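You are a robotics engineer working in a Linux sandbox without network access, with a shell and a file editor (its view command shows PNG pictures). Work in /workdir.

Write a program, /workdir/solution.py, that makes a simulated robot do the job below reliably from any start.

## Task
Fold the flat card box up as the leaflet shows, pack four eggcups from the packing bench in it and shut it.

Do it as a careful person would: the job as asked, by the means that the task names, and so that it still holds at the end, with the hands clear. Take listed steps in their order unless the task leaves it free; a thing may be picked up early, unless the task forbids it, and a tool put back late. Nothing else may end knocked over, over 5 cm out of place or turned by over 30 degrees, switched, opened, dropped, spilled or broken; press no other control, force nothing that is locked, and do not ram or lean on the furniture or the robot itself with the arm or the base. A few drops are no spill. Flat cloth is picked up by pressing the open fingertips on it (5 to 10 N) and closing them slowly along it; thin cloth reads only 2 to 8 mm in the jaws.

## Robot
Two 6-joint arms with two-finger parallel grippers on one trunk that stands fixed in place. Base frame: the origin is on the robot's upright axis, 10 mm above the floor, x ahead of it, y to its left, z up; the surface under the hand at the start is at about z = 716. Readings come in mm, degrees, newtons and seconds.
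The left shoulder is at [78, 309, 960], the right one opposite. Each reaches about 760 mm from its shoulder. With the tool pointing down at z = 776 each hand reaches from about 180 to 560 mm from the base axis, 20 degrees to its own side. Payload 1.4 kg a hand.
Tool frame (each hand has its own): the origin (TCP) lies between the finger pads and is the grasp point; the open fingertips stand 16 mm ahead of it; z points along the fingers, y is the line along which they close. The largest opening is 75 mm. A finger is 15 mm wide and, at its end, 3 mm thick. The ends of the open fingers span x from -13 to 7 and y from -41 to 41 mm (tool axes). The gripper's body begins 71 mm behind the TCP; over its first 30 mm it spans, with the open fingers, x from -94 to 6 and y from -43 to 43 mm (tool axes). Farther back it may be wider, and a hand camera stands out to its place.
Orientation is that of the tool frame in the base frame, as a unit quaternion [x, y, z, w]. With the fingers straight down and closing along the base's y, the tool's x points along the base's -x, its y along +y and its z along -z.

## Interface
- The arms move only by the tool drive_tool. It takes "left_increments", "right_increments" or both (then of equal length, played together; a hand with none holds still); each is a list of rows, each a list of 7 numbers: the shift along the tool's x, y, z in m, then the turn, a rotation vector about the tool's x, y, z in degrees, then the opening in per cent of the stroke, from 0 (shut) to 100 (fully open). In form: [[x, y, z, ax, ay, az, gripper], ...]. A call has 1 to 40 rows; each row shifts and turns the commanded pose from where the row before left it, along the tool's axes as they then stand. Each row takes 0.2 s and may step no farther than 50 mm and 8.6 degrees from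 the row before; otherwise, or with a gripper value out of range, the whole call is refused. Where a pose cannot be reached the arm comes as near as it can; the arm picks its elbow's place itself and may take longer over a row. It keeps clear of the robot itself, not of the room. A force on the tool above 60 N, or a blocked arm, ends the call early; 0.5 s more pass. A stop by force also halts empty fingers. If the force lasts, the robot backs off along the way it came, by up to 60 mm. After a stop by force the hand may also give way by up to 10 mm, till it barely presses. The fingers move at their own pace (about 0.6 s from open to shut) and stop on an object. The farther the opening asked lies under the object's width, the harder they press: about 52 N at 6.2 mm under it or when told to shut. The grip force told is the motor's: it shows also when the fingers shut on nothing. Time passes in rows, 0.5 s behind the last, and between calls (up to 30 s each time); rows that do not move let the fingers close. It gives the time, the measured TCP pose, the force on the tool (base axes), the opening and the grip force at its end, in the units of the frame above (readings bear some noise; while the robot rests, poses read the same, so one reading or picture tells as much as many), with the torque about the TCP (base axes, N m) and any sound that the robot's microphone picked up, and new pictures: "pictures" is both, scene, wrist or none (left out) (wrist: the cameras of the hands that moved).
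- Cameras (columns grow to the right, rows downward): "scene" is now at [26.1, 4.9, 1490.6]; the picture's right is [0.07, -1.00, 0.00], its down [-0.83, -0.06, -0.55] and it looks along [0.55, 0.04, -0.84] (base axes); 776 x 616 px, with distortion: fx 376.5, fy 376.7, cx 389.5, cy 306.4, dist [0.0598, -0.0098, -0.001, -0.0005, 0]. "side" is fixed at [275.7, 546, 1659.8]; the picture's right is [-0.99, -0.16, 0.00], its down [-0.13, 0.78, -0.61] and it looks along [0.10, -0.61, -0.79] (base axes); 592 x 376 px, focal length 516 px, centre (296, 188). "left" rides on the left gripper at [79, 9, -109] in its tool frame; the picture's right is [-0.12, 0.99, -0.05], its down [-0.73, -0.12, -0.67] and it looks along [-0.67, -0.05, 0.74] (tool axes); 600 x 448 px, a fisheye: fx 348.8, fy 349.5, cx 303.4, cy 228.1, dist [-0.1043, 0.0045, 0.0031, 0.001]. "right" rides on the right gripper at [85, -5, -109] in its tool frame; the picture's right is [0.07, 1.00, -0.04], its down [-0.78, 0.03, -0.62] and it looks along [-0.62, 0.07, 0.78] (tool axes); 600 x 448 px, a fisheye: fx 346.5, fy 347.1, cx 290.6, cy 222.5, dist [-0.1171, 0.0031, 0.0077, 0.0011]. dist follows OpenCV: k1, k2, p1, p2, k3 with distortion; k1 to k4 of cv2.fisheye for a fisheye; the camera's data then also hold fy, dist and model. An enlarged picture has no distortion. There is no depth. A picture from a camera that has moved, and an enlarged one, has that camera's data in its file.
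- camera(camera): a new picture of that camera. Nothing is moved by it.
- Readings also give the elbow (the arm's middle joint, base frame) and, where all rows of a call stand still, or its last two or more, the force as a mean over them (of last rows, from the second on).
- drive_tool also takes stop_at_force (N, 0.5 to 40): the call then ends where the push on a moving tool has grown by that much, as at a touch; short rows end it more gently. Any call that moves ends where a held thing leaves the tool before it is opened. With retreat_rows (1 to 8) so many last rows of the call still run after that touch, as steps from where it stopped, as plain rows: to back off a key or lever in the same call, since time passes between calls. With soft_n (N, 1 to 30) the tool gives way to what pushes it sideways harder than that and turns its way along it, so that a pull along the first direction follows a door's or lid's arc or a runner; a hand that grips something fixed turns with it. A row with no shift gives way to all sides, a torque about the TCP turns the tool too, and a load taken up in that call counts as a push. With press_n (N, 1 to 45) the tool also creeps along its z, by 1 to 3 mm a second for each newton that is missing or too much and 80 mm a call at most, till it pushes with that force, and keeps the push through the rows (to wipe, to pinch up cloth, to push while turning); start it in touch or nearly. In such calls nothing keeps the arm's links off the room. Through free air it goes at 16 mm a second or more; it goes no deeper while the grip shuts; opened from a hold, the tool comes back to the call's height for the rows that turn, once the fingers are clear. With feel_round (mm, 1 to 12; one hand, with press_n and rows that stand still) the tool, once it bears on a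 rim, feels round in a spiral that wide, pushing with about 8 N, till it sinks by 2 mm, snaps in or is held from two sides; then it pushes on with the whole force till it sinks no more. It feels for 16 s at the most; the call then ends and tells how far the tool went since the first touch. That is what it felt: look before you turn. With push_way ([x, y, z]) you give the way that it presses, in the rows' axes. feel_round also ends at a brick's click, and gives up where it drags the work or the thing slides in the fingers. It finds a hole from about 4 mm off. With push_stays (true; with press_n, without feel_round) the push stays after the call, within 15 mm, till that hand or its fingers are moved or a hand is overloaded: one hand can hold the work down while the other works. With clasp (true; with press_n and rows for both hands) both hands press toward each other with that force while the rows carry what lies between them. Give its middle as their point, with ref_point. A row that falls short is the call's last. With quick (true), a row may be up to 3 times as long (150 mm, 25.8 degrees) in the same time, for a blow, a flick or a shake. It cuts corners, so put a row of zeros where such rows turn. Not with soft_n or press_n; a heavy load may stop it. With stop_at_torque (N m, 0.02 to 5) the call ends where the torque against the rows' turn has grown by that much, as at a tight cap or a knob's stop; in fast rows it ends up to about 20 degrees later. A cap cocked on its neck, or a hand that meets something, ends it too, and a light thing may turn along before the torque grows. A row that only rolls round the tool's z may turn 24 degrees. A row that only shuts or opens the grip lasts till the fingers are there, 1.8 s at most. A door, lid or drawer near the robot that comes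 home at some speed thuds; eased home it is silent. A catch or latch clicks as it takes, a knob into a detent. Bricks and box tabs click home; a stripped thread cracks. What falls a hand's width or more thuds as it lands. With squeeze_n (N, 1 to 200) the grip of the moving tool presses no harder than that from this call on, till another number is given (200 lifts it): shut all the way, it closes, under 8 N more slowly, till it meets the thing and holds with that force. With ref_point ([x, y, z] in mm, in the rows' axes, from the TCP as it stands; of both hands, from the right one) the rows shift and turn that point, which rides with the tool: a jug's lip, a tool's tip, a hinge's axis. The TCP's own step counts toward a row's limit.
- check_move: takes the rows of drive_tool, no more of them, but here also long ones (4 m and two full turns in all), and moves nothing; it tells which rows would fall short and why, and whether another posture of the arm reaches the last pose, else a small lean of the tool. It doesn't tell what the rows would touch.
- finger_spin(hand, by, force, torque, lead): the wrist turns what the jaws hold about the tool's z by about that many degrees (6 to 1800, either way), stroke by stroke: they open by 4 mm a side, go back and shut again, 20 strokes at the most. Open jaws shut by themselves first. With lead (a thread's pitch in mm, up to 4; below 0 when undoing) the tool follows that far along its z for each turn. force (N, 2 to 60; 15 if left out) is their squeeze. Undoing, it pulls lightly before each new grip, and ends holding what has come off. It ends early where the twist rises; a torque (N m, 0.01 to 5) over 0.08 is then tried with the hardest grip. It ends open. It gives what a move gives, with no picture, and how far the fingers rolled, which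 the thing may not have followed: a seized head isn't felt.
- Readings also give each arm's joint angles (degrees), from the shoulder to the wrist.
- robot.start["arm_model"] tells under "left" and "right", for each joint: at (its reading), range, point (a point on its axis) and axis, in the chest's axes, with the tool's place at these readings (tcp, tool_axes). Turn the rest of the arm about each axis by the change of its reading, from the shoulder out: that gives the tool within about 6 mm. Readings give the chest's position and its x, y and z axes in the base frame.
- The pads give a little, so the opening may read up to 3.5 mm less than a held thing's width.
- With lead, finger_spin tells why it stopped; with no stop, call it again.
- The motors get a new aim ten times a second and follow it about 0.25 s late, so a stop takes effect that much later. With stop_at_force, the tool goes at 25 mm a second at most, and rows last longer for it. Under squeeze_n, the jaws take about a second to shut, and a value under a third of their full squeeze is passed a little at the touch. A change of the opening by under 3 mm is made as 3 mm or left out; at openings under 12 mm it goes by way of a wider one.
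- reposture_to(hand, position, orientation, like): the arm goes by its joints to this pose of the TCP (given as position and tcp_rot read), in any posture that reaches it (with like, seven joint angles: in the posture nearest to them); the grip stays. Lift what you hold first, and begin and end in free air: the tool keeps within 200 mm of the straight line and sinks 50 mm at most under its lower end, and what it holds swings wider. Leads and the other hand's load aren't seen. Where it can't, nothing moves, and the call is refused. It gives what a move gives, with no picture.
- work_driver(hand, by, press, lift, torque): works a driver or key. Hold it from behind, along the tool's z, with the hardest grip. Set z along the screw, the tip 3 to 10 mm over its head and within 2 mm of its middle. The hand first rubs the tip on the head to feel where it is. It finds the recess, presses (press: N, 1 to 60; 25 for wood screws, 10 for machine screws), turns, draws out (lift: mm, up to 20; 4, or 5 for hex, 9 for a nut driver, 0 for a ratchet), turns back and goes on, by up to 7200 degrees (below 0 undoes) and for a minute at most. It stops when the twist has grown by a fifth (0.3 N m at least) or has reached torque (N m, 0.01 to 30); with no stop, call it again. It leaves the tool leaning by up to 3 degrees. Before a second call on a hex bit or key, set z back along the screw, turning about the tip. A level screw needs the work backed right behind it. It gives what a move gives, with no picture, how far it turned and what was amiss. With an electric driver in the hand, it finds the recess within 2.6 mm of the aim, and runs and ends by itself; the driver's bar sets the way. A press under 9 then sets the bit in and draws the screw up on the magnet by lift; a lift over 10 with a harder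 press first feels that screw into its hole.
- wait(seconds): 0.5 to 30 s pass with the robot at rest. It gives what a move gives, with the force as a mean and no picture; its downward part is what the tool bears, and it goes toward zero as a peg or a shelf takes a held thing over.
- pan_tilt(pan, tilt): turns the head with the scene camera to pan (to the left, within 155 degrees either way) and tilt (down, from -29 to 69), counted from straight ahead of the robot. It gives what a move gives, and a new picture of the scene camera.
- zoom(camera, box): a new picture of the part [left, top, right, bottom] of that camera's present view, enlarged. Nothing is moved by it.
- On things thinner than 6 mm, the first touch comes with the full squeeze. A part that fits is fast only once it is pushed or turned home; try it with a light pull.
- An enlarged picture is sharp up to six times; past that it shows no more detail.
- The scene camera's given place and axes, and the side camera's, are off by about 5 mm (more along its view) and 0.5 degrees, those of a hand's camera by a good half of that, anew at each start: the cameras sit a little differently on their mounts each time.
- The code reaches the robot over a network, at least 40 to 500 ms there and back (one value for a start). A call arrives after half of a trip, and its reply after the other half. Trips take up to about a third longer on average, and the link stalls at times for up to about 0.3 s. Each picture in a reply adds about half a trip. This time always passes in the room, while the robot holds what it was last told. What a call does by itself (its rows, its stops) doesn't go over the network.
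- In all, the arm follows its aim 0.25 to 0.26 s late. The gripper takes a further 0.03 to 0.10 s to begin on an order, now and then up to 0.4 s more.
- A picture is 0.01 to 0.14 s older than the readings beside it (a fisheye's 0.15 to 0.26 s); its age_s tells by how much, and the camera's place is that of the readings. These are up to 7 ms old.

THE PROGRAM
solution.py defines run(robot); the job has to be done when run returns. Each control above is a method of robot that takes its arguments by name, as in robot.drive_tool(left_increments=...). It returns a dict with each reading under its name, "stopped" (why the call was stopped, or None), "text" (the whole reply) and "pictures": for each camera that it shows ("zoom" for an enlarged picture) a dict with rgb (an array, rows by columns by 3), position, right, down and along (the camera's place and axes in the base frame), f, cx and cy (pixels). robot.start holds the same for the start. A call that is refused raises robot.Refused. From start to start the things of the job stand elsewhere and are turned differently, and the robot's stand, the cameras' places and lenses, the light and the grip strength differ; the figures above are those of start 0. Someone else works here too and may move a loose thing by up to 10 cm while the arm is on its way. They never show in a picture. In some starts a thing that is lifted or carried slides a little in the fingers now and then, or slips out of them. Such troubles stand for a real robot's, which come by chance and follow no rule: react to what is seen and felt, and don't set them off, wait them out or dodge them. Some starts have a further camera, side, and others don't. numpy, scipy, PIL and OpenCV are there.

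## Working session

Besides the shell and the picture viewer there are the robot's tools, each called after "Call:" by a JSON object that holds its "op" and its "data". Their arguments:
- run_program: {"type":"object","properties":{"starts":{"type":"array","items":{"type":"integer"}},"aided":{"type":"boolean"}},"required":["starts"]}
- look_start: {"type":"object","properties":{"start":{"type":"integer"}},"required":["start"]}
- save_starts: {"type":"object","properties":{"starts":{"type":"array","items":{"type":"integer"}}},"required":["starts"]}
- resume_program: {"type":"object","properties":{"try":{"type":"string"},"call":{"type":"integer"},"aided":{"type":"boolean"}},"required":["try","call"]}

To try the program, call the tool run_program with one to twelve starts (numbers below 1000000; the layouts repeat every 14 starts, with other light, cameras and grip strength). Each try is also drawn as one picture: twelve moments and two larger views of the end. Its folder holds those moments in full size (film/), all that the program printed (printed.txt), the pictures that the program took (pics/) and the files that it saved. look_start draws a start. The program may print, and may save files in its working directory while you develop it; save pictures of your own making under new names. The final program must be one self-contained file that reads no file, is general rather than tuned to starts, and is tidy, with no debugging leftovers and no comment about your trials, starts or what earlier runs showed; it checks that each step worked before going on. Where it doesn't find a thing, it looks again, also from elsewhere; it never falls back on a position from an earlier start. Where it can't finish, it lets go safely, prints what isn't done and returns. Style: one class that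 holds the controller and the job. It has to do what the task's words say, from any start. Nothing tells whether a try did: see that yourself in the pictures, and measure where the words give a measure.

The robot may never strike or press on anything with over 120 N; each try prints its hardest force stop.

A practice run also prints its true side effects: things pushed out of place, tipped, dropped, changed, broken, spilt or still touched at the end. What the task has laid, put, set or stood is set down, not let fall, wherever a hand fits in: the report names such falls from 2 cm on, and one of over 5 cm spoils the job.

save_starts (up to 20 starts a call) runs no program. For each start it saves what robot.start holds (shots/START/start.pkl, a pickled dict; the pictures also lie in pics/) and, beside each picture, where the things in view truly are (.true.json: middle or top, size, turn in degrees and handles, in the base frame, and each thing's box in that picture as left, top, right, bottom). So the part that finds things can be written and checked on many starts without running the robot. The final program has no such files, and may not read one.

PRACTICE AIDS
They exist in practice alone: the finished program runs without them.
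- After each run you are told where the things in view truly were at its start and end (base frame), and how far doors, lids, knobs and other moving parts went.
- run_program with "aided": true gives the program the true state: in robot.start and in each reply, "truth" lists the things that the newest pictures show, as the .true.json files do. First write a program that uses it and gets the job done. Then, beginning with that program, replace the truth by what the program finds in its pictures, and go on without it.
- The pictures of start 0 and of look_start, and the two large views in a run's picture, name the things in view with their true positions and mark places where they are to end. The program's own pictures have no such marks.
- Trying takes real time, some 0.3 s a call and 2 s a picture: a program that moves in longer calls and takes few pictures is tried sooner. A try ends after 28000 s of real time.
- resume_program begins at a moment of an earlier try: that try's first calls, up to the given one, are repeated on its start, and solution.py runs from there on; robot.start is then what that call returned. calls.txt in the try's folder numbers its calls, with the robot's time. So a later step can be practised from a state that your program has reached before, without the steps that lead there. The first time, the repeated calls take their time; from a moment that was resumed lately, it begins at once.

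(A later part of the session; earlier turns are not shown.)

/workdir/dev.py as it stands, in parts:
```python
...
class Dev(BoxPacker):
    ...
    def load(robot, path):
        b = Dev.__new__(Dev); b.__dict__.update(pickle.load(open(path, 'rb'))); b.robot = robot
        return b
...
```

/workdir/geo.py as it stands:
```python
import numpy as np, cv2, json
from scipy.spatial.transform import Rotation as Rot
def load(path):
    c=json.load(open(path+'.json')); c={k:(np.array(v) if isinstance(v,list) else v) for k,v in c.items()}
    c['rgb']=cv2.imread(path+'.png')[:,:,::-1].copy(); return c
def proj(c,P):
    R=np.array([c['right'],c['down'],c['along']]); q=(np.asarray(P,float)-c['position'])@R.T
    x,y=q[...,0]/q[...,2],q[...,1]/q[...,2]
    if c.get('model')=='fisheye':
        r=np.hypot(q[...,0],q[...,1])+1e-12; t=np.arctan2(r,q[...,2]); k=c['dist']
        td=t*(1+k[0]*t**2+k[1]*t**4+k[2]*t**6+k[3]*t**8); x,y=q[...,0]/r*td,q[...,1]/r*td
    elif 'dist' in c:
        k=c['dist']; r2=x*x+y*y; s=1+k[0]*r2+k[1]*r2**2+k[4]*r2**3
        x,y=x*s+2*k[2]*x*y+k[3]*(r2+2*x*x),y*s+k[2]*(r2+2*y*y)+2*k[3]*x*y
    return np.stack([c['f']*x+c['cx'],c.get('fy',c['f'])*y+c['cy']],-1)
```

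```bash
cd /workdir && ls && cat src/a_base.py src/b_kin.py
```

```text
a1.py
a2.py
a3.py
a4.py
a5.py
a6.py
build.sh
cal4.npy
core.py
dev.py
e1.py
e2.py
e3.py
e4.py
e5.py
e6.py
ed.py
flat.py
geo.py
lib0.py
mont.py
pics
runs
shots
show.sh
solution.py
src
start0
tmp
"""Fold a flat mailer box as its leaflet shows, pack four eggcups in it and shut it.

Lengths are in mm, angles in degrees, forces in N.  The box frame has its origin on the bench under the
middle of the box's floor, X across the box (away from the robot), Y toward the front wall and Z up.
"""
from collections import namedtuple

import cv2
import numpy as np
from scipy.ndimage import map_coordinates
from scipy.spatial.transform import Rotation

EX, EY, EZ = np.eye(3)
HANDS = ("left", "right")

# The arms.
JOINTS = [0, 1, 3, 4, 5, 6]                              # the readings that belong to real joints
STIFFNESS = np.radians([80, 80, 80, 10, 10, 10]) * 1000  # N mm per degree
LAG = np.array([0.2, 0.8, 0.55, 0.35, 0.22, 0.3])        # how far friction keeps a joint behind its aim
TIP = np.array([0.0, 0.0, 16.0])                         # between the fingertips, in the tool frame
STROKE = 75.0

# A place on a hand's way: fingertips, tool axes, opening, and the force and torque to be exerted there.
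FREE = np.zeros(6)
Way = namedtuple("Way", "point axes grip force", defaults=(None, FREE))

# The flat blank.  Each panel: parent, a point of its crease, the crease's direction and its outline.
THICK = 3.0
PANELS = {
    "floor": (None, (0, 0), (1, 0), [(-81.5, -86.5), (81.5, -86.5), (81.5, 86.5), (-81.5, 86.5)]),
    "front": ("floor", (0, 86.5), (1, 0), [(-82, 86.5), (82, 86.5), (82, 138), (-82, 138)]),
    "rim": ("front", (0, 138), (1, 0), [(-78.5, 138), (78.5, 138), (78.5, 144.5), (-78.5, 144.5)]),
    "inner": ("rim", (0, 144.5), (1, 0), [(-78.5, 144.5), (78.5, 144.5), (75.3, 191.4), (61, 191.4), (59.5, 194.2),
                                          (29, 194.2), (27.5, 191.4), (-27.5, 191.4), (-29, 194.2),
                                          (-59.5, 194.2), (-61, 191.4), (-75.3, 191.4)]),
    "back": ("floor", (0, -86.5), (-1, 0), [(81, -86.5), (-81, -86.5), (-81, -137), (81, -137)]),
    "lid": ("back", (0, -137), (-1, 0), [(76.7, -137), (-76.7, -137), (-76.7, -299), (76.7, -299)]),
    "flap": ("lid", (0, -299), (-1, 0), [(71, -299), (-71, -299), (-60, -339), (60, -339)]),
}
for _name, _s in (("far", 1), ("near", -1)):
    for _part, _parent, _pivot, _axis, _outline in (
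            ("side", "floor", (81.5, 0), (0, -_s), [(81.5, 83), (81.5, -83), (131.7, -83), (131.7, 83)]),
            ("front ear", _name + " side", (107, 83), (1, 0),
             [(84, 83), (129.7, 83), (129.7, 122), (119.7, 141.4), (84, 141.4)]),
            ("back ear", _name + " side", (107, -83), (-1, 0),
             [(129.7, -83), (84, -83), (84, -141), (119.5, -141), (129.7, -121.5)]),
            ("wing", "lid", (77, -216), (0, -_s), [(77, -143), (77, -290.5), (118.6, -273.7), (118.6, -189),
                                                   (103, -161), (94, -151), (86, -145.5)])):
        PANELS[f"{_name} {_part}"] = (_parent, (_s * _pivot[0], _pivot[1]), _axis,
                                      [(_s * x, y) for x, y in _outline][::_s])
CREASES = list(PANELS)[1:]
SLOTS = [[(s * x, y) for x, y in [(26.5, 76.5), (26.5, 81.2), (62.2, 81.2), (62.2, 76.5)]][::s] for s in (1, -1)]

# Where each unknown stands in the estimate.
ARM = {"left": np.arange(0, 45), "right": np.arange(45, 90)}
MOUNT = {"left": np.arange(90, 96), "right": np.arange(96, 102), "scene": np.arange(102, 108)}
BOX = np.arange(108, 112)                                # x, y, the bench's height, the turn
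FOLD = {name: 112 + i for i, name in enumerate(CREASES)}
UNKNOWNS = 112 + len(CREASES)


def unit(v):
    v = np.asarray(v, float)
    return v / np.maximum(np.linalg.norm(v, axis=-1, keepdims=True), 1e-12)


def skew(v):
    return np.array([[0, -v[2], v[1]], [v[2], 0, -v[0]], [-v[1], v[0], 0]])


def turn(vector):
    """The rotation matrix of a rotation vector."""
    angle = float(np.sqrt(np.dot(vector, vector)))
    if angle < 1e-9:
        return np.eye(3)
    k, t = skew(np.asarray(vector) / angle), np.radians(angle)
    return np.eye(3) + np.sin(t) * k + (1 - np.cos(t)) * k @ k


def turn_vector(matrix):
    return np.degrees(Rotation.from_matrix(matrix).as_rotvec())


def heading(angle):
    return np.array([np.cos(np.radians(angle)), np.sin(np.radians(angle)), 0.0])


def bearing(v):
    return float(np.degrees(np.arctan2(v[1], v[0])))


def down(yaw, lean=0.0, toward=0.0):
    """Tool axes: fingers down with the camera looking along yaw, then leant so that they point toward a bearing."""
    return turn(lean * heading(toward - 90)) @ turn(yaw * EZ) @ np.diag([-1.0, 1.0, -1.0])


def project(picture, local):
    """The pixels of points that are given in a camera's own axes."""
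    x, y, z = np.moveaxis(np.asarray(local, float), -1, 0)
    k = picture.get("dist")
    if picture.get("model") == "fisheye":
        r = np.hypot(x, y) + 1e-9
        t = np.minimum(np.arctan2(r, z), 1.5)
        s = t * (1 + k[0] * t ** 2 + k[1] * t ** 4 + k[2] * t ** 6 + k[3] * t ** 8) / r
        x, y = x * s, y * s
    else:
        x, y = x / np.maximum(z, 1e-3), y / np.maximum(z, 1e-3)
        if k is not None:
            r = np.minimum(x * x + y * y, 3)
            s = 1 + k[0] * r + k[1] * r ** 2 + k[4] * r ** 3
            x, y = (x * s + 2 * k[2] * x * y + k[3] * (r + 2 * x * x),
                    y * s + 2 * k[3] * x * y + k[2] * (r + 2 * y * y))
    return np.stack([picture["f"] * x + picture["cx"], picture.get("fy", picture["f"]) * y + picture["cy"]], -1)


def sample(image, pixels):
    """An image's values at pixels; NaN outside it."""
    at = [pixels[..., 1], pixels[..., 0]]
    if image.ndim == 2:
        return map_coordinates(image, at, order=1, cval=np.nan)
    return np.stack([map_coordinates(image[..., i], at, order=1, cval=np.nan) for i in range(image.shape[2])], -1)


class BoxPacker:
    """The controller of two soft arms, an estimate of arms, cameras and box, and the job itself."""

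    def __init__(self, robot):
        self.robot = robot
        self.reply = robot.start
        self.model = {}
        for hand in HANDS:
            m, chest = robot.start["arm_model"][hand], np.array(robot.start["chest position"])
            self.model[hand] = dict(
                at=np.array(m["at"])[JOINTS], range=np.array(m["range"])[JOINTS],
                point=np.array(m["point"])[JOINTS] + chest, axis=unit(np.array(m["axis"])[JOINTS]),
                tcp=np.array(m["tcp"]) + chest, axes=Rotation.from_matrix(np.array(m["tool_axes"]).T).as_matrix())
        spread = np.full(UNKNOWNS, 0.01)
        for hand in HANDS:
            spread[ARM[hand]] = [2.0] * 6 + [0.1, 0.15, 0.8] + [3.0] * 3 + [0.5] * 3 + ([1.0] * 3 + [0.3] * 3) * 5
            spread[MOUNT[hand]] = [3.0] * 3 + [0.3] * 3
        spread[MOUNT["scene"]] = [5, 5, 10, 0.5, 0.5, 0.5]
        spread[BOX] = [100, 100, 15, 30]
        self.state, self.doubt = np.zeros(UNKNOWNS), np.diag(spread ** 2)
        self.goal = {hand: self.joints(hand) for hand in HANDS}          # where the joints are meant to be
        self.aim = {hand: self.read_pose(hand) for hand in HANDS}        # the pose that the robot was told
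        self.lead = {hand: np.zeros(6) for hand in HANDS}                # the aim's lead over friction
        self.lag = {hand: LAG.copy() for hand in HANDS}
        self.force = {hand: FREE for hand in HANDS}
        self.grip = {hand: min(STROKE, self.reply[hand + "_opening"]) for hand in HANDS}

    # ------------------------------------------------------------------ kinematics

    def chain(self, hand, q, flaws=None):
        """TCP and tool axes, then each joint's point and axis and each link's turn, at joint angles q."""
        m = self.model[hand]
        axes, shift, points, pivots, links = np.eye(3), np.zeros(3), [], [], []
        for i, (point, axis) in enumerate(zip(m["point"], m["axis"])):
            points.append(axes @ point + shift)
            pivots.append(axes @ axis)
            links.append(axes)
            step = turn(axis * (q[i] - m["at"][i]))
            if flaws is not None:
                shift = shift + axes @ flaws[i, :3]
                step = turn(flaws[i, 3:]) @ step
            shift, axes = shift + axes @ (point - step @ point), axes @ step
        return axes @ m["tcp"] + shift, axes @ m["axes"], np.array(points), np.array(pivots), links

    def weight_torques(self, hand, q):
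        """Roughly what the arm's own weight loads its three pitch joints with, in N m."""
        _, axes, points, pivots, _ = self.chain(hand, q)
        centres = np.array([points[1] + points[2], points[2] + points[3], points[3] + points[5],
                            2 * points[5] + 40 * axes[:, 2]]) / 2
        weights, outward = np.array([14.0, 10.0, 8.0, 7.0]), skew(pivots[1]) @ EZ
        return np.array([weights[j:] @ ((centres[j:] - points[j + 1]) @ outward) for j in range(3)]) / 1000

    def true_pose(self, hand, q):
        """Where the TCP truly is at readings q, by the estimate of the arm's errors."""
        errors = self.state[ARM[hand]]
        bent = q + errors[:6]
        bent[1:4] += errors[6:9] * self.weight_torques(hand, q)
        return self.chain(hand, bent, errors[9:].reshape(6, 6))[:2]

    def error_slopes(self, hand, q, point):
        """How a point that rides on the tool shifts and turns with each of the arm's errors (6 by 45)."""
        _, _, points, pivots, links = self.chain(hand, q)
        joints = np.vstack([np.radians(np.cross(pivots, point - points)).T, pivots.T])
        blocks = [joints, joints[:, 1:4] * self.weight_torques(hand, q)]
        for origin, link in zip(points, links):
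            blocks.append(np.block([[link, -np.radians(skew(point - origin)) @ link], [np.zeros((3, 3)), link]]))
        return np.hstack(blocks)

    def solve(self, hand, point, axes, q=None, pose=None):
        """The joint angles that put the fingertips at point with these axes, and the miss that is left."""
        m = self.model[hand]
        pose = pose or self.true_pose
        if q is None:
            way = bearing(point - m["point"][0])
            roll = (way - bearing(np.cross(axes[:, 1], EZ) - axes[:, 0]) + 180) % 360 - 180
            q = np.array([way * m["axis"][0, 2], 45, 90, 40, 90, np.clip(roll, -110, 110) * m["axis"][0, 2]])
        for _ in range(25):
            tcp, now = pose(hand, q)[:2]
            tip = tcp + now @ TIP
            miss = np.r_[point - tip, 200 * np.radians(turn_vector(axes @ now.T))]
            if np.linalg.norm(miss) < 0.05:
                break
            _, _, points, pivots, _ = self.chain(hand, q)
            slopes = np.vstack([np.cross(pivots, tip - points).T, 200 * pivots.T])
            step = np.degrees(np.linalg.solve(slopes.T @ slopes + 10 * np.eye(6), slopes.T @ miss))
            last, q = q, np.clip(q + step * min(1, 25 / np.abs(step).max()), *m["range"].T)
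            q[2] = max(q[2], 20)
            if np.abs(q - last).max() < 0.003:
                break
        return q, float(np.linalg.norm(miss))

    def leeway(self, hand, way):
        """How many degrees the joints keep from their ends and the elbow from straight; below 0 out of reach."""
        q, miss = self.solve(hand, way.point, way.axes)
        return -miss if miss > 1 else min(np.abs(self.model[hand]["range"] - q[:, None]).min(), (q[2] - 20) / 2)

    def read_pose(self, hand):
        return np.array(self.reply[hand + "_position"]), Rotation.from_quat(self.reply[hand + "_tcp_rot"]).as_matrix()

    def joints(self, hand):
        """The joints' readings, made finer by the reading of the tool's pose."""
        tcp, axes = self.read_pose(hand)
        rough = np.array(self.reply[hand + "_joint angles"])[JOINTS]
        return self.solve(hand, tcp + axes @ TIP, axes, rough, self.chain)[0]

    def tip(self, hand, q=None):
        """Where the fingertips truly are, and the tool's axes."""
        tcp, axes = self.true_pose(hand, self.joints(hand) if q is None else q)
        return tcp + axes @ TIP, axes

    def levers(self, hand, q):
        tcp, axes, points, pivots, _ = self.chain(hand, q)
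        return np.hstack([np.cross(pivots, tcp + axes @ TIP - points), pivots])

    def strain(self, hand):
        """How far each joint is behind what it was told."""
        q, (tcp, axes) = self.joints(hand), self.aim[hand]
        return self.solve(hand, tcp + axes @ TIP, axes, q, self.chain)[0] - q

    def felt(self, hand):
        """The force that the fingertips exert, from how far the soft joints have given way."""
        give = self.levers(hand, self.joints(hand))[:, :3] / (STIFFNESS * LAG)[:, None]
        return np.linalg.lstsq(give, self.strain(hand) / LAG, rcond=None)[0]

    def balls(self, hand, q, grip, pose=None):
        """Balls (x, y, z, radius) that cover the arm: 24 for fingers and gripper, then camera, wrist and arm."""
        tcp, axes, points, pivots, _ = self.chain(hand, q)
        tcp, axes = pose or (tcp, axes)
        finger = [(0, 1, 10, 6), (-3, 2, -2, 8), (-3, 5, -18, 10), (-22, 5, -18, 10), (-6, 10, -36, 13),
                  (-34, 8, -36, 13), (-8, 12, -58, 16), (-44, 12, -58, 16), (-80, 12, -60, 16)]
        tool = np.array([(x, s * (y + grip / 2), z, r) for s in (1, -1) for x, y, z, r in finger]
                        + [(x, y, -82, 24) for x in (-10, -44, -78) for y in (-27, 27)]
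                        + [(87, 0, -120, 24), (50, 0, -122, 12), (25, 0, -122, 12), (0, 0, -122, 12),
                           (-44, 0, -110, 34), (-44, 0, -145, 34), (-44, 0, -178, 34)], float)
        tool[:, :3] = tcp + tool[:, :3] @ axes.T
        neck = tcp + axes @ [-44, 0, -206]
        ahead = pivots[4] * np.sign(pivots[4] @ (points[4] - neck))
        above = np.cross(unit(points[3] - points[2]), pivots[2])
        arm = [(*neck + 30 * ahead, 36), (*neck + 65 * ahead, 40), (*(points[3] + points[4]) / 2, 36)]
        arm += [(*points[3] + t * (points[2] + 60 * above - points[3]), 43) for t in np.linspace(0, 1, 8)]
        arm += [(*points[2] + t * (points[1] - points[2]), 48) for t in np.linspace(0, 1, 7)]
        return np.vstack([tool, arm])

    @staticmethod
    def gap(first, second):
        return (np.linalg.norm(first[:, None, :3] - second[:, :3], axis=2) - first[:, None, 3] - second[:, 3]).min()

    @staticmethod
    def trunk_gap(balls):
        """How far the hand keeps from the plate that carries the arms."""
        x, _, z, r = balls[:34].T
        return (np.hypot(np.maximum(x - 155, 0), np.maximum(z - 850, 0)) - r).min()
```

```bash
cd /workdir && cat src/c_move.py src/d_see.py dev.py e4.py e5.py build.sh show.sh
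```

```text
    # ------------------------------------------------------------------ motion

    def play(self, tracks, **options):
        """Drives the hands along rows of (joint angles, opening, force), leading friction and load by the aim."""
        aims = {}
        for hand, track in tracks.items():
            aims[hand] = []
            low, high = self.model[hand]["range"].T
            for q, grip, force in track:
                lag = self.lag[hand]
                self.lead[hand] = np.clip(self.lead[hand] + 8 * (q - self.goal[hand]), -lag, lag)
                self.goal[hand], self.grip[hand], self.force[hand] = q, grip, force
                told = np.clip(q + self.lead[hand] + self.levers(hand, q) @ force / STIFFNESS, low + 3, high - 3)
                told[2] = max(told[2], 24)
                aims[hand].append((*self.chain(hand, told)[:2], grip))
        rows = {hand: [] for hand in aims}
        for step in zip(*aims.values()):
            moves = [(tcp - self.aim[hand][0], turn_vector(self.aim[hand][1].T @ axes))
                     for hand, (tcp, axes, _) in zip(aims, step)]
            parts = 1 + int(max(max(np.linalg.norm(shift) / 49, np.linalg.norm(spin) / 8.5) for shift, spin in moves))
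            for hand, (tcp, axes, grip), (shift, spin) in zip(aims, step, moves):
                for i in range(parts):
                    along = (self.aim[hand][1] @ turn(spin * i / parts)).T @ shift / parts / 1000
                    rows[hand].append([float(v) for v in (*along, *spin / parts, 100 * grip / STROKE)])
                self.aim[hand] = (tcp, axes)
        for first in range(0, len(next(iter(rows.values()))), 40):
            self.call("drive_tool", **{hand + "_increments": r[first:first + 40] for hand, r in rows.items()},
                      **options)
            trouble = self.reply["stopped"] or next((key for key in self.reply if "out of reach" in key), None)
            if trouble:
                for hand in tracks:
                    self.aim[hand], self.goal[hand] = self.read_pose(hand), self.joints(hand)
                    self.lead[hand], self.force[hand] = np.zeros(6), FREE
                raise RuntimeError(f"a move was cut short: {trouble}")

    def call(self, control, **arguments):
        reply = getattr(self.robot, control)(**arguments)
        if "left_position" in reply:
            self.reply = reply
        return reply

    def move(self, ways, pace=20.0, **options):
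        """Takes the hands through their lists of ways in straight lines, in step, by pace mm a row."""
        tracks = {hand: [] for hand in ways}
        last = {hand: Way(*self.tip(hand, self.goal[hand]), self.grip[hand], self.force[hand]) for hand in ways}
        for k in range(max(len(w) for w in ways.values())):
            ahead = {hand: w[min(k, len(w) - 1)] for hand, w in ways.items()}
            spins = {hand: turn_vector(last[hand].axes.T @ way.axes) for hand, way in ahead.items()}
            parts = 1 + int(max(max(np.linalg.norm(way.point - last[hand].point) / pace,
                                    np.linalg.norm(spins[hand]) / min(7.0, pace)) for hand, way in ahead.items()))
            for hand, way in ahead.items():
                old, q = last[hand], tracks[hand][-1][0] if tracks[hand] else self.goal[hand]
                way = way._replace(grip=old.grip if way.grip is None else way.grip)
                for t in np.arange(1, parts + 1) / parts:
                    q, miss = self.solve(hand, old.point + t * (way.point - old.point),
                                         old.axes @ turn(t * spins[hand]), q)
                    if miss > 3:
                        raise RuntimeError(f"the {hand} hand cannot reach {way.point.round()}")
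                    tracks[hand].append((q, way.grip, old.force + t * (way.force - old.force)))
                last[hand] = way
        self.play(tracks, **options)

    def swing(self, ways, **options):
        """Takes the hands through free air by their joints."""
        ends = {}
        for hand, way in ways.items():
            ends[hand], miss = self.solve(hand, way.point, way.axes)
            if miss > 3:
                raise RuntimeError(f"the {hand} hand cannot reach {way.point.round()}")
        parts = 2 + int(max(np.abs((q - self.goal[hand]) / [4, 4, 5, 6, 6, 7]).max() for hand, q in ends.items()))
        self.play({hand: [(self.goal[hand] + t * (q - self.goal[hand]),
                           self.grip[hand] if ways[hand].grip is None else ways[hand].grip, FREE)
                          for t in np.arange(1, parts + 1) / parts] for hand, q in ends.items()}, **options)

    def gauge_friction(self):
        """Rocks every joint to and fro to learn its lag, and where the robot's own aim stands."""
        strains = {hand: [] for hand in HANDS}
        for way in (1, -1):
            self.play({hand: [(self.goal[hand] + way * 0.6 * i, self.grip[hand], FREE) for i in range(1, 7)]
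                       for hand in HANDS})
            for hand in HANDS:
                strains[hand].append(self.strain(hand))
        for hand, (forth, back) in strains.items():
            self.lag[hand] = np.clip((forth - back) / 2, 0.4 * LAG, 2.5 * LAG)
            self.aim[hand] = self.chain(hand, self.joints(hand) + (back - forth) / 2)[:2]

    # ------------------------------------------------------------------ the estimate

    def frames(self, state=None):
        """For each panel, the turn and shift that take points of the flat blank to the room."""
        state = self.state if state is None else state
        frames = {"floor": (turn(state[BOX[3]] * EZ), state[BOX[:3]])}
        for name in CREASES:
            parent, pivot, axis, _ = PANELS[name]
            pivot, step = np.array([*pivot, THICK / 2]), turn(np.array([*axis, 0]) * state[FOLD[name]])
            axes, shift = frames[parent]
            frames[name] = (axes @ step, shift + axes @ (pivot - step @ pivot))
        return frames

    def spot(self, x, y, z=0.0):
        """A point of the box frame in the room."""
        return self.state[BOX[:3]] + turn(self.state[BOX[3]] * EZ) @ [x, y, z]

    def shoot(self, camera, box=None):
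        """A new picture, with what is needed to tell where it was truly taken from."""
        if box is None:
            picture = self.call("camera", camera=camera)["pictures"][camera]
        else:
            picture = self.call("zoom", camera=camera, box=[int(v) for v in box])["pictures"]["zoom"]
        place = np.array(picture["position"], float)
        axes = Rotation.from_matrix(np.array([picture["right"], picture["down"], picture["along"]]).T).as_matrix()
        picture = dict(picture, camera=camera, told=(place, axes))
        if camera in HANDS:
            tcp, tool = self.read_pose(camera)
            picture.update(q=self.joints(camera), told=(tool.T @ (place - tcp), tool.T @ axes))
        picture["arms"] = {hand: (self.joints(hand), self.reply[hand + "_opening"]) for hand in HANDS}
        return picture

    def eye(self, picture):
        """A picture's true place and axes, and how these shift and turn with the unknowns."""
        camera, (place, axes) = picture["camera"], picture["told"]
        error = self.state[MOUNT[camera]]
        place, axes = place + axes @ error[:3], axes @ turn(error[3:])
        slopes = np.zeros((6, UNKNOWNS))
        if camera in HANDS:
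            tcp, tool = self.true_pose(camera, picture["q"])
            place, axes = tcp + tool @ place, tool @ axes
            slopes[:, ARM[camera]] = self.error_slopes(camera, picture["q"], place)
        slopes[:, MOUNT[camera]] = np.kron(np.eye(2), axes)
        return place, axes, slopes

    def pixels(self, picture, points):
        place, axes, _ = self.eye(picture)
        return project(picture, (points - place) @ axes)


import pickle, os, time, traceback
np.set_printoptions(precision=1, suppress=True, linewidth=200)
LOG = open('log.txt', 'a')
def log(*a): print(*a, file=LOG, flush=True)
NAMES = {'left side': 'far side', 'right side': 'near side', 'front wall': 'front', 'wall top': 'rim', 'inner wall': 'inner', 'back wall': 'back', 'lid': 'lid', 'lid flap': 'flap',
         'left front ear': 'far front ear', 'right front ear': 'near front ear', 'left back ear': 'far back ear', 'right back ear': 'near back ear', 'left lid wing': 'far wing', 'right lid wing': 'near wing'}
def short(n): return ''.join(w[0] for w in n.split()).upper() if ' ' in n else n
class Dev(BoxPacker):
    ncall = 0; npic = 0
    def call(self, control, **k):
        self.ncall += 1
        r = BoxPacker.call(self, control, **k)
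        self.note(r)
        for line in r['text'].split('\n'):
            if not line.startswith(('t:', 'left_', 'right_', 'chest', 'head', 'left joints', 'right joints')) and control not in ('camera', 'zoom'): log('   >>', self.ncall, line[:300])
        return r
    def note(self, r):
        if not hasattr(self, 'T'): self.T = {}
        self.fresh = set()
        for t in r.get('truth', []):
            if t['name'].startswith('flat'):
                n = NAMES.get(t['name'][14:], t['name'][14:]); self.T[n] = t; self.fresh.add(n)
    def truth(self, *names):
        if '' not in self.T: return ''
        b = self.T['']
        return 'T[%d %d %d %d t%d] ' % (*b['centre'], b['yaw'] % 360 - 180, b['tilt']) + ' '.join('%s=%.0f%s' % (short(n), self.T[n]['now'], '' if n in self.fresh else '?') for n in (names or CREASES) if n in self.T and (names or abs(self.T[n]['now']) > 1))
    def local(self, p): return turn(-self.state[BOX[3]] * EZ) @ (p - self.state[BOX[:3]])
    def tell(self, tag, hand, *names):
        log(self.ncall, tag, hand[0], self.local(self.tip(hand)[0]), 'F', turn(-self.state[BOX[3]] * EZ) @ self.felt(hand), self.truth(*names))
    def shoot(self, camera, box=None):
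        p = BoxPacker.shoot(self, camera, box)
        cv2.imwrite('p%03d_%s.jpg' % (self.ncall, camera), p['rgb'][..., ::-1], [1, 92])
        pickle.dump((dict(p, rgb=cv2.imencode('.png', p['rgb'])[1]), self.dump()), open('p%03d.pkl' % self.ncall, 'wb'))
        return p
    def dump(self): return {k: ({a: b for a, b in v.items() if a != 'pictures'} if k == 'reply' else v) for k, v in self.__dict__.items() if k != 'robot'}
    def save(self, tag):
        pickle.dump(self.dump(), open('ck_%s.pkl' % tag, 'wb')); log('== checkpoint', tag, 'call', self.ncall, 't', self.reply['t'], self.truth())
    @staticmethod
    def load(robot, path):
        b = Dev.__new__(Dev); b.__dict__.update(pickle.load(open(path, 'rb'))); b.robot = robot
        return b
    def play(self, tracks, **o):
        n = len(next(iter(tracks.values()))); g = 999; tg = 999
        for k in list(range(0, n, 3)) + [n - 1]:
            B = [self.balls(h, *(tracks[h][k][:2] if h in tracks else (self.goal[h], self.grip[h]))) for h in HANDS]
            g = min(g, self.gap(*B)); tg = min(tg, *map(self.trunk_gap, B))
        if g < 15 or tg < 12: log('   !! gap %.0f trunk %.0f' % (g, tg))
        BoxPacker.play(self, tracks, **o)
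def run(robot):
    try: main(robot)
    except Exception: log(traceback.format_exc(limit=-4))
def W(b,x,y,z,yaw,lean=0,toward=0,g=None,F=(0,0,0),at=(0,0,0)):
    th=b.state[BOX[3]]
    return Way(b.spot(x,y,z),down(yaw+th,lean,toward+th),g,np.r_[turn(th*EZ)@np.array(F,float),turn(th*EZ)@np.cross(at,F)])
def snap(b,cam='scene',at=(0,0,30),half=230):
    if not hasattr(b,'sc'): b.sc={k:v for k,v in b.shoot('scene').items() if k!='rgb'}
    u=b.pixels(b.sc,b.spot(*at)); h=half*b.sc['f']/np.linalg.norm(b.spot(*at)-b.sc['position'])
    return b.shoot('scene',[u[0]-h,u[1]-h*.79,u[0]+h,u[1]+h*.79])
def side(b,box=None):
    r=b.call('camera',camera='side')['pictures']['side'] if box is None else b.call('zoom',camera='side',box=box)['pictures']['zoom']
    cv2.imwrite('p%03d_side.jpg'%b.ncall,r['rgb'][...,::-1])
def truebox(b):
    T=b.T; M={'near side':(-81.5,0),'far side':(81.5,0),'front':(0,86.5),'back':(0,-86.5)}
    ks=[k for k in M if k in b.fresh]
    A=np.array([M[k] for k in ks]+[(0,0)]);B=np.array([T[k]['pivot'][:2] for k in ks]+[T['']['centre'][:2]])
    a=A-A.mean(0);c=B-B.mean(0); th=np.degrees(np.arctan2(np.sum(a[:,0]*c[:,1]-a[:,1]*c[:,0]),np.sum(a*c))) if len(ks)>1 else T['']['yaw']%360-180
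    return np.r_[B.mean(0)-turn(th*EZ)[:2,:2]@A.mean(0),th]
def sync(b): b.state[BOX[[0,1,3]]]=truebox(b)
def main(robot):
    b=Dev(robot); b.state=np.load('/workdir/cal4.npy'); b.state[BOX]=[351.2,-161,714.0,-8.9]
    b.call('pan_tilt',pan=-15,tilt=62)
    b.gauge_friction()
    def J(xi,zi,xo,zo,F=(0,0,0),k=1):
        g=np.hypot(xo-xi,zo-zi); lean=np.degrees(np.arctan2(zo-zi,xo-xi))
        return W(b,(xi+xo)/2,0,(zi+zo)/2,-90,lean,0,min(g,75),F,np.array([xi-xo,0,zi-zo])/2*k)
    b.swing({'left':W(b,20,170,110,-70,20,-70,75),'right':J(64,100,139,100)}); b.shoot('right')
    A=lambda: b.T['far side']['now']
    def flatten(y=0):
        p,R=b.tip('right',b.goal['right']); b.move({'right':[Way(p,R,75)]*3+[Way(p+30*EZ,R,75)]},squeeze_n=200); r=A(); sync(b)
        b.move({'right':[W(b,85,y,40,-90),W(b,85,y,3,-90),W(b,85,y,3,-90,F=(0,0,-12)),W(b,85,y,3,-90,F=(0,0,-12)),W(b,85,y,25,-90)]},8); sync(b); log('   rest',r,'flat',A())
    for N,sq,k in ((12,6,.7),(25,6,.7),(25,12,.7),(25,12,1),(35,20,.8)):
        F=(0,0,-N)
        b.move({'right':[J(68,20,143,17),J(68,3,143,0),J(68,3,143,0,(0,0,-6),.3),J(68,3,143,0,F,k*.7),J(68,3,143,0,F,k*.7)]},6)
        b.move({'right':[J(68,3,131.7,0,F,k*.7)._replace(grip=0)]*8},2,squeeze_n=sq); b.tell('N%d sq%d k%.1f g %.1f %.1f'%(N,sq,k,b.reply['right_opening'],b.reply['right_grasp_force']),'right','far side')
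        o=[]
        for a in (3,6,9,12,15):
            c,s=np.cos(np.radians(a)),np.sin(np.radians(a))
            b.move({'right':[J(68,3,81.5+50.2*c,50.2*s,F,k)._replace(grip=0)]},1); o.append((A(),b.reply['right_opening'],b.reply['right_grasp_force']))
            if o[-1][1]<30: break
        log('  ',o); flatten()
    L=lambda z,**k: W(b,10,110,z,-70,28,-70,**k)
    b.move({'right':[W(b,85,-45,40,-90)]})
    b.move({'left':[L(20),L(3),L(3,F=(0,0,-8)),L(3,F=(0,0,-25))]},8); sync(b)
    for lean,N in ((-5,4),(-5,8),(8,4),(8,8),(18,4),(18,8)):
        g=0 if lean<0 else 75
        def R(x,z,F=(0,0,0)):
            d=turn(-lean*-EY)@[g/2,0,0]
            return W(b,x-d[0]+(g==0)*3,-45,z-d[2]+3*np.sin(np.radians(abs(lean))),-90,lean,180,g,F,d)
        if b.leeway('right',R(140,10))<3: log('unreach',lean); continue
        b.move({'right':[R(140,20),R(140,20),R(140,0),R(140,0,(0,0,-3)),R(132,0,(-1,0,-2)),R(132,0,(-N/2,0,-2)),R(132,0,(-N,0,-1))]},4); b.tell('lean %d N %d'%(lean,N),'right','far side')
        o=[]
        for a in (3,6,9,12,15,18,21):
            c,s=np.cos(np.radians(a)),np.sin(np.radians(a))
            b.move({'right':[R(81.5+50.2*c,50.2*s,(-N*c,0,-N*s))]},1); o.append((A(),*b.felt('right').round(1)[[0,2]].tolist()))
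            if abs(o[-1][1])<1 or A()>12: break
        log('  ',o); flatten(-45)
#!/bin/bash
cd /workdir; cat src/[a-y]_*.py dev.py $1 > solution.py; cat src/[a-y]_*.py > core.py; python3 -c "import ast;ast.parse(open('solution.py').read())"
#!/bin/bash
# show.sh [cols] [scale] [glob]: log of the last run + montage of its pictures
cd /workdir; d=$(ls -d runs/* | tail -1); cat $d/log.txt; python3 mont.py tmp/a.png ${1:-3} ${2:-0.7} $(ls $d/p${3:-*}.jpg)
```

View /workdir/start0/pics/000_scene.png

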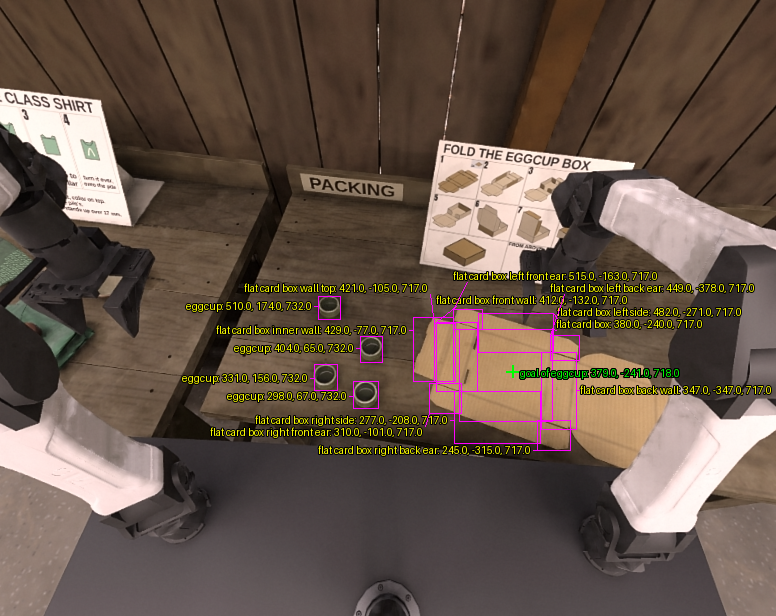

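```bash
cd /workdir && cat flat.py && cat a6.py && ls runs tmp pics && python3 - <<'E'
import json
d=json.load(open('shots/4/pics/000_scene.true.json')) if __import__('os').path.exists('shots/4/pics/000_scene.true.json') else None
import glob
print(glob.glob('shots/4/*')+glob.glob('shots/4/pics/*'))
E
```

```text
from lib0 import *
from geo import proj
from scipy.ndimage import map_coordinates
HALF=[(0,191.3),(27.5,191.3),(29,194),(59.5,194),(61,191.3),(75.3,191.3),(78.5,144),(78.5,137.5),(82,137.5),(82,84),(83.7,84),(83.7,141),(119.5,141),(129.7,121.5),(129.7,83),(131.7,83),(131.7,-83),(129.7,-83),(129.7,-121.5),(119.5,-141),(83.7,-141),(83.7,-84),(81,-84),(81,-137),(76.7,-137),(76.7,-143),(86,-145.5),(94,-151),(103,-161),(118.5,-189),(118.5,-273),(76.7,-290),(76.7,-297.5),(71.5,-297.5),(60,-339),(0,-339)]
OUT=HALF+[(-x,y) for x,y in HALF[-2:0:-1]]
SLOT=[(26.5,76.5),(62.3,76.5),(62.3,81.3),(26.5,81.3)]
def samples(step=5):
    P=[];N=[];I=[];k=0
    for poly in (OUT,SLOT,[(-x,y) for x,y in SLOT[::-1]]):
        for a,b in zip(poly,poly[1:]+poly[:1]):
            a,b=np.array(a),np.array(b);L=np.linalg.norm(b-a);k+=1
            if L<8: continue
            d=(b-a)/L; n=np.array([-d[1],d[0]])
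            for t in np.linspace(3,L-3,max(1,int(L/step))): P.append([*(a+d*t),0]);N.append([*n,0]);I.append(k)
    return np.array(P),np.array(N),np.array(I)
def moved(c,x):
    R=unrotvec(x[3:]); d=dict(c); d['position']=c['position']+x[:3]
    for k in('right','down','along'): d[k]=R@c[k]
    return d
def fit(c,Rb,tb,x0=None,ranges=(30,20,12,8,5,3,3),mask=None,thick=0):
    P,N,I=samples(); P=P@Rb.T+tb; N=N@Rb.T
    im=cv2.GaussianBlur(c['rgb'].astype(np.float32),(0,0),0.8)
    g=im[...,0]; chroma=(im[...,0]-im[...,2])/(im[...,0]+im[...,2]+10)
    x=np.zeros(6) if x0 is None else x0.copy(); H,W=g.shape
    for r in ranges:
        cc=moved(c,x); Q=P.copy(); Q[:,2]-=thick*(np.sum((cc["position"]-P)*N,1)>0)*~np.isin(I,(9,11,21,23,48,50,60,62,71,73,75,77))
        u=proj(cc,Q); t=proj(cc,Q+np.cross(EZ,N))-u; n=np.stack([t[:,1],-t[:,0]],1); n/=np.linalg.norm(n,axis=1)[:,None]
        s=np.sum((proj(cc,Q+N)-u)*n,1); n*=np.sign(s)[:,None]
        d=np.arange(-r-3,r+3.01,.25); U=u[:,None]+d[None,:,None]*n[:,None]
        v=map_coordinates(g,[U[...,1],U[...,0]],order=1,cval=np.nan); ch=map_coordinates(chroma,[U[...,1],U[...,0]],order=1)
        sc=(v[:,9:-15]-v[:,15:-9])*(ch[:,:-24]>0.17)*(v[:,:-24]>np.percentile(g,85)*.6); sc=np.nan_to_num(sc)
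        k=sc.argmax(1); m=u+d[12:-12][k][:,None]*n
        ok=(sc.max(1)>15)&(k>0)&(k<sc.shape[1]-1)&(np.hypot(u[:,0]-c['cx'],u[:,1]-c['cy'])<(300 if c.get('model')=='fisheye' else 1e5))&((Q-cc['position'])@cc['along']>20)
        if mask is not None: ok&=map_coordinates(mask,[m[:,1],m[:,0]],order=0)==0
        f=lambda x: np.r_[np.sum((proj(moved(c,x),Q[ok])-m[ok])*n[ok],1),x[:3]/30,x[3:]/10]
        res=least_squares(f,x,loss='cauchy',f_scale=max(.5,r/6)); x=res.x
    e=res.fun[:-6]; C=np.linalg.inv(res.jac.T@res.jac)
    return x,dict(e=e,m=m[ok],u=u,I=I[ok],s=np.abs(s[ok]),sd=np.sqrt(np.diag(C))*.7,C=C,face=(Q[:,2]<P[:,2])[ok])
def fingermask(c):
    im=cv2.GaussianBlur(c['rgb'].astype(np.float32),(0,0),1.5)
    m=((im[...,0]-im[...,2]<6)&(im[...,0]<90)).astype(np.uint8); m[:180]=0
    return cv2.dilate(cv2.morphologyEx(m,cv2.MORPH_OPEN,np.ones((5,5))),np.ones((19,19)))
def boxpose(truth):
    T={t['name'][14:]:t for t in truth if t['name'].startswith('flat')}
    M={'right side':(-107,0),'left side':(107,0),'front wall':(0,112.3),'back wall':(0,-112.3),'inner wall':(0,170.2),'left front ear':(107,112.8),'right front ear':(-107,112.8),'left back ear':(107,-112),'right back ear':(-107,-112),'wall top':(0,141),'':(0,0)}
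    A=np.array([M[k] for k in M if k in T]);B=np.array([T[k]['centre'][:2] for k in M if k in T])
    a=A-A.mean(0);b=B-B.mean(0); th=np.degrees(np.arctan2(np.sum(a[:,0]*b[:,1]-a[:,1]*b[:,0]),np.sum(a*b)))
    R=rot(EZ,th); z=(T['']['centre'][2]+1.5+T['']['foot_top_z'][0]+3+T['']['foot_top_z'][1])/3
    return R,np.r_[B.mean(0)-R[:2,:2]@A.mean(0),z]
from core import *
import pickle,re
np.set_printoptions(precision=0, suppress=True, linewidth=200)
class R: start=pickle.load(open('shots/4/start.pkl','rb'))
b=BoxPacker(R)
O=pickle.load(open('runs/008_start4/chk.pkl','rb'))
def gap(A,B):
    d=np.linalg.norm(A[:,None,:3]-B[None,:,:3],axis=2)-A[:,None,3]-B[None,:,3]; return (d.min(),*np.unravel_index(d.argmin(),d.shape))
hit=[];ok=[];body=[];okb=[]
for qs,g,t in O:
    m=sorted((int(a),w) for a,w in re.findall(r'row (\d+): ([^;]*)',t))
    k=m[0][0] if m else 40
    A,B=b.balls('left',qs['left'][k],g),b.balls('right',qs['right'][k],g)
    if not m: ok.append(gap(A,B)); okb.append(np.vstack([A[:34],B[:34]]))
    elif 'other' in m[0][1]: hit.append(gap(A,B))
    else: body.append(np.vstack([A[:34],B[:34]]))
hit=np.array(hit);ok=np.array(ok)
print(np.percentile(hit[:,0],[0,5,25,50,75,95,100]),np.percentile(ok[:,0],[0,5,25,50,75,95,100]))
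print(hit[np.argsort(-hit[:,0])][:25].T); print(ok[np.argsort(ok[:,0])][:15].T)
best=[]
for X in range(80,220,5):
  for Z0 in range(700,920,20):
    for Z1 in range(840,940,10):
      if Z1<=Z0: continue
      f=lambda S:(np.hypot(np.maximum(S[...,0]-X,0),np.maximum(np.maximum(Z0-S[...,2],S[...,2]-Z1),0))-S[...,3]).min(1)
      a,c=f(np.array(body)),f(np.array(okb)); best.append((np.abs(a+5).sum()+np.maximum(-c,0).sum(),X,Z0,Z1,a.max(),c.min()))
print(np.array(sorted(best)[:5]))
n=0
for i,(qs,g,t) in enumerate(O):
    if 'every' in t:
        A,B=b.balls('left',qs['left'][40],g),b.balls('right',qs['right'][40],g)
        if gap(A,B)[0]<-60 and n<4: n+=1; print(i,gap(A,B),qs['left'][40],qs['right'][40],A[[0,30,34,38]].ravel(),B[[0,30,34,38]].ravel(),len(A)); print(np.array([gap(b.balls('left',qs['left'][k],g),b.balls('right',qs['right'][k],g))[0] for k in range(20,41)]))
pics:

runs:
002_start0
003_start0
004_start4
005_start4
006_start4
007_start4
008_start4
009_start4
010_start4
011_start4
012_start4

tmp:
a.png
b.png
c.png
o.txt
['shots/4/start.pkl', 'shots/4/pics', 'shots/4/pics/000_scene.png', 'shots/4/pics/000_left.json', 'shots/4/pics/000_left.png', 'shots/4/pics/000_side.true.json', 'shots/4/pics/000_scene.json', 'shots/4/pics/000_scene.true.json', 'shots/4/pics/000_right.true.json', 'shots/4/pics/000_right.png', 'shots/4/pics/000_left.true.json', 'shots/4/pics/000_side.json', 'shots/4/pics/000_right.json', 'shots/4/pics/000_side.png']
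```

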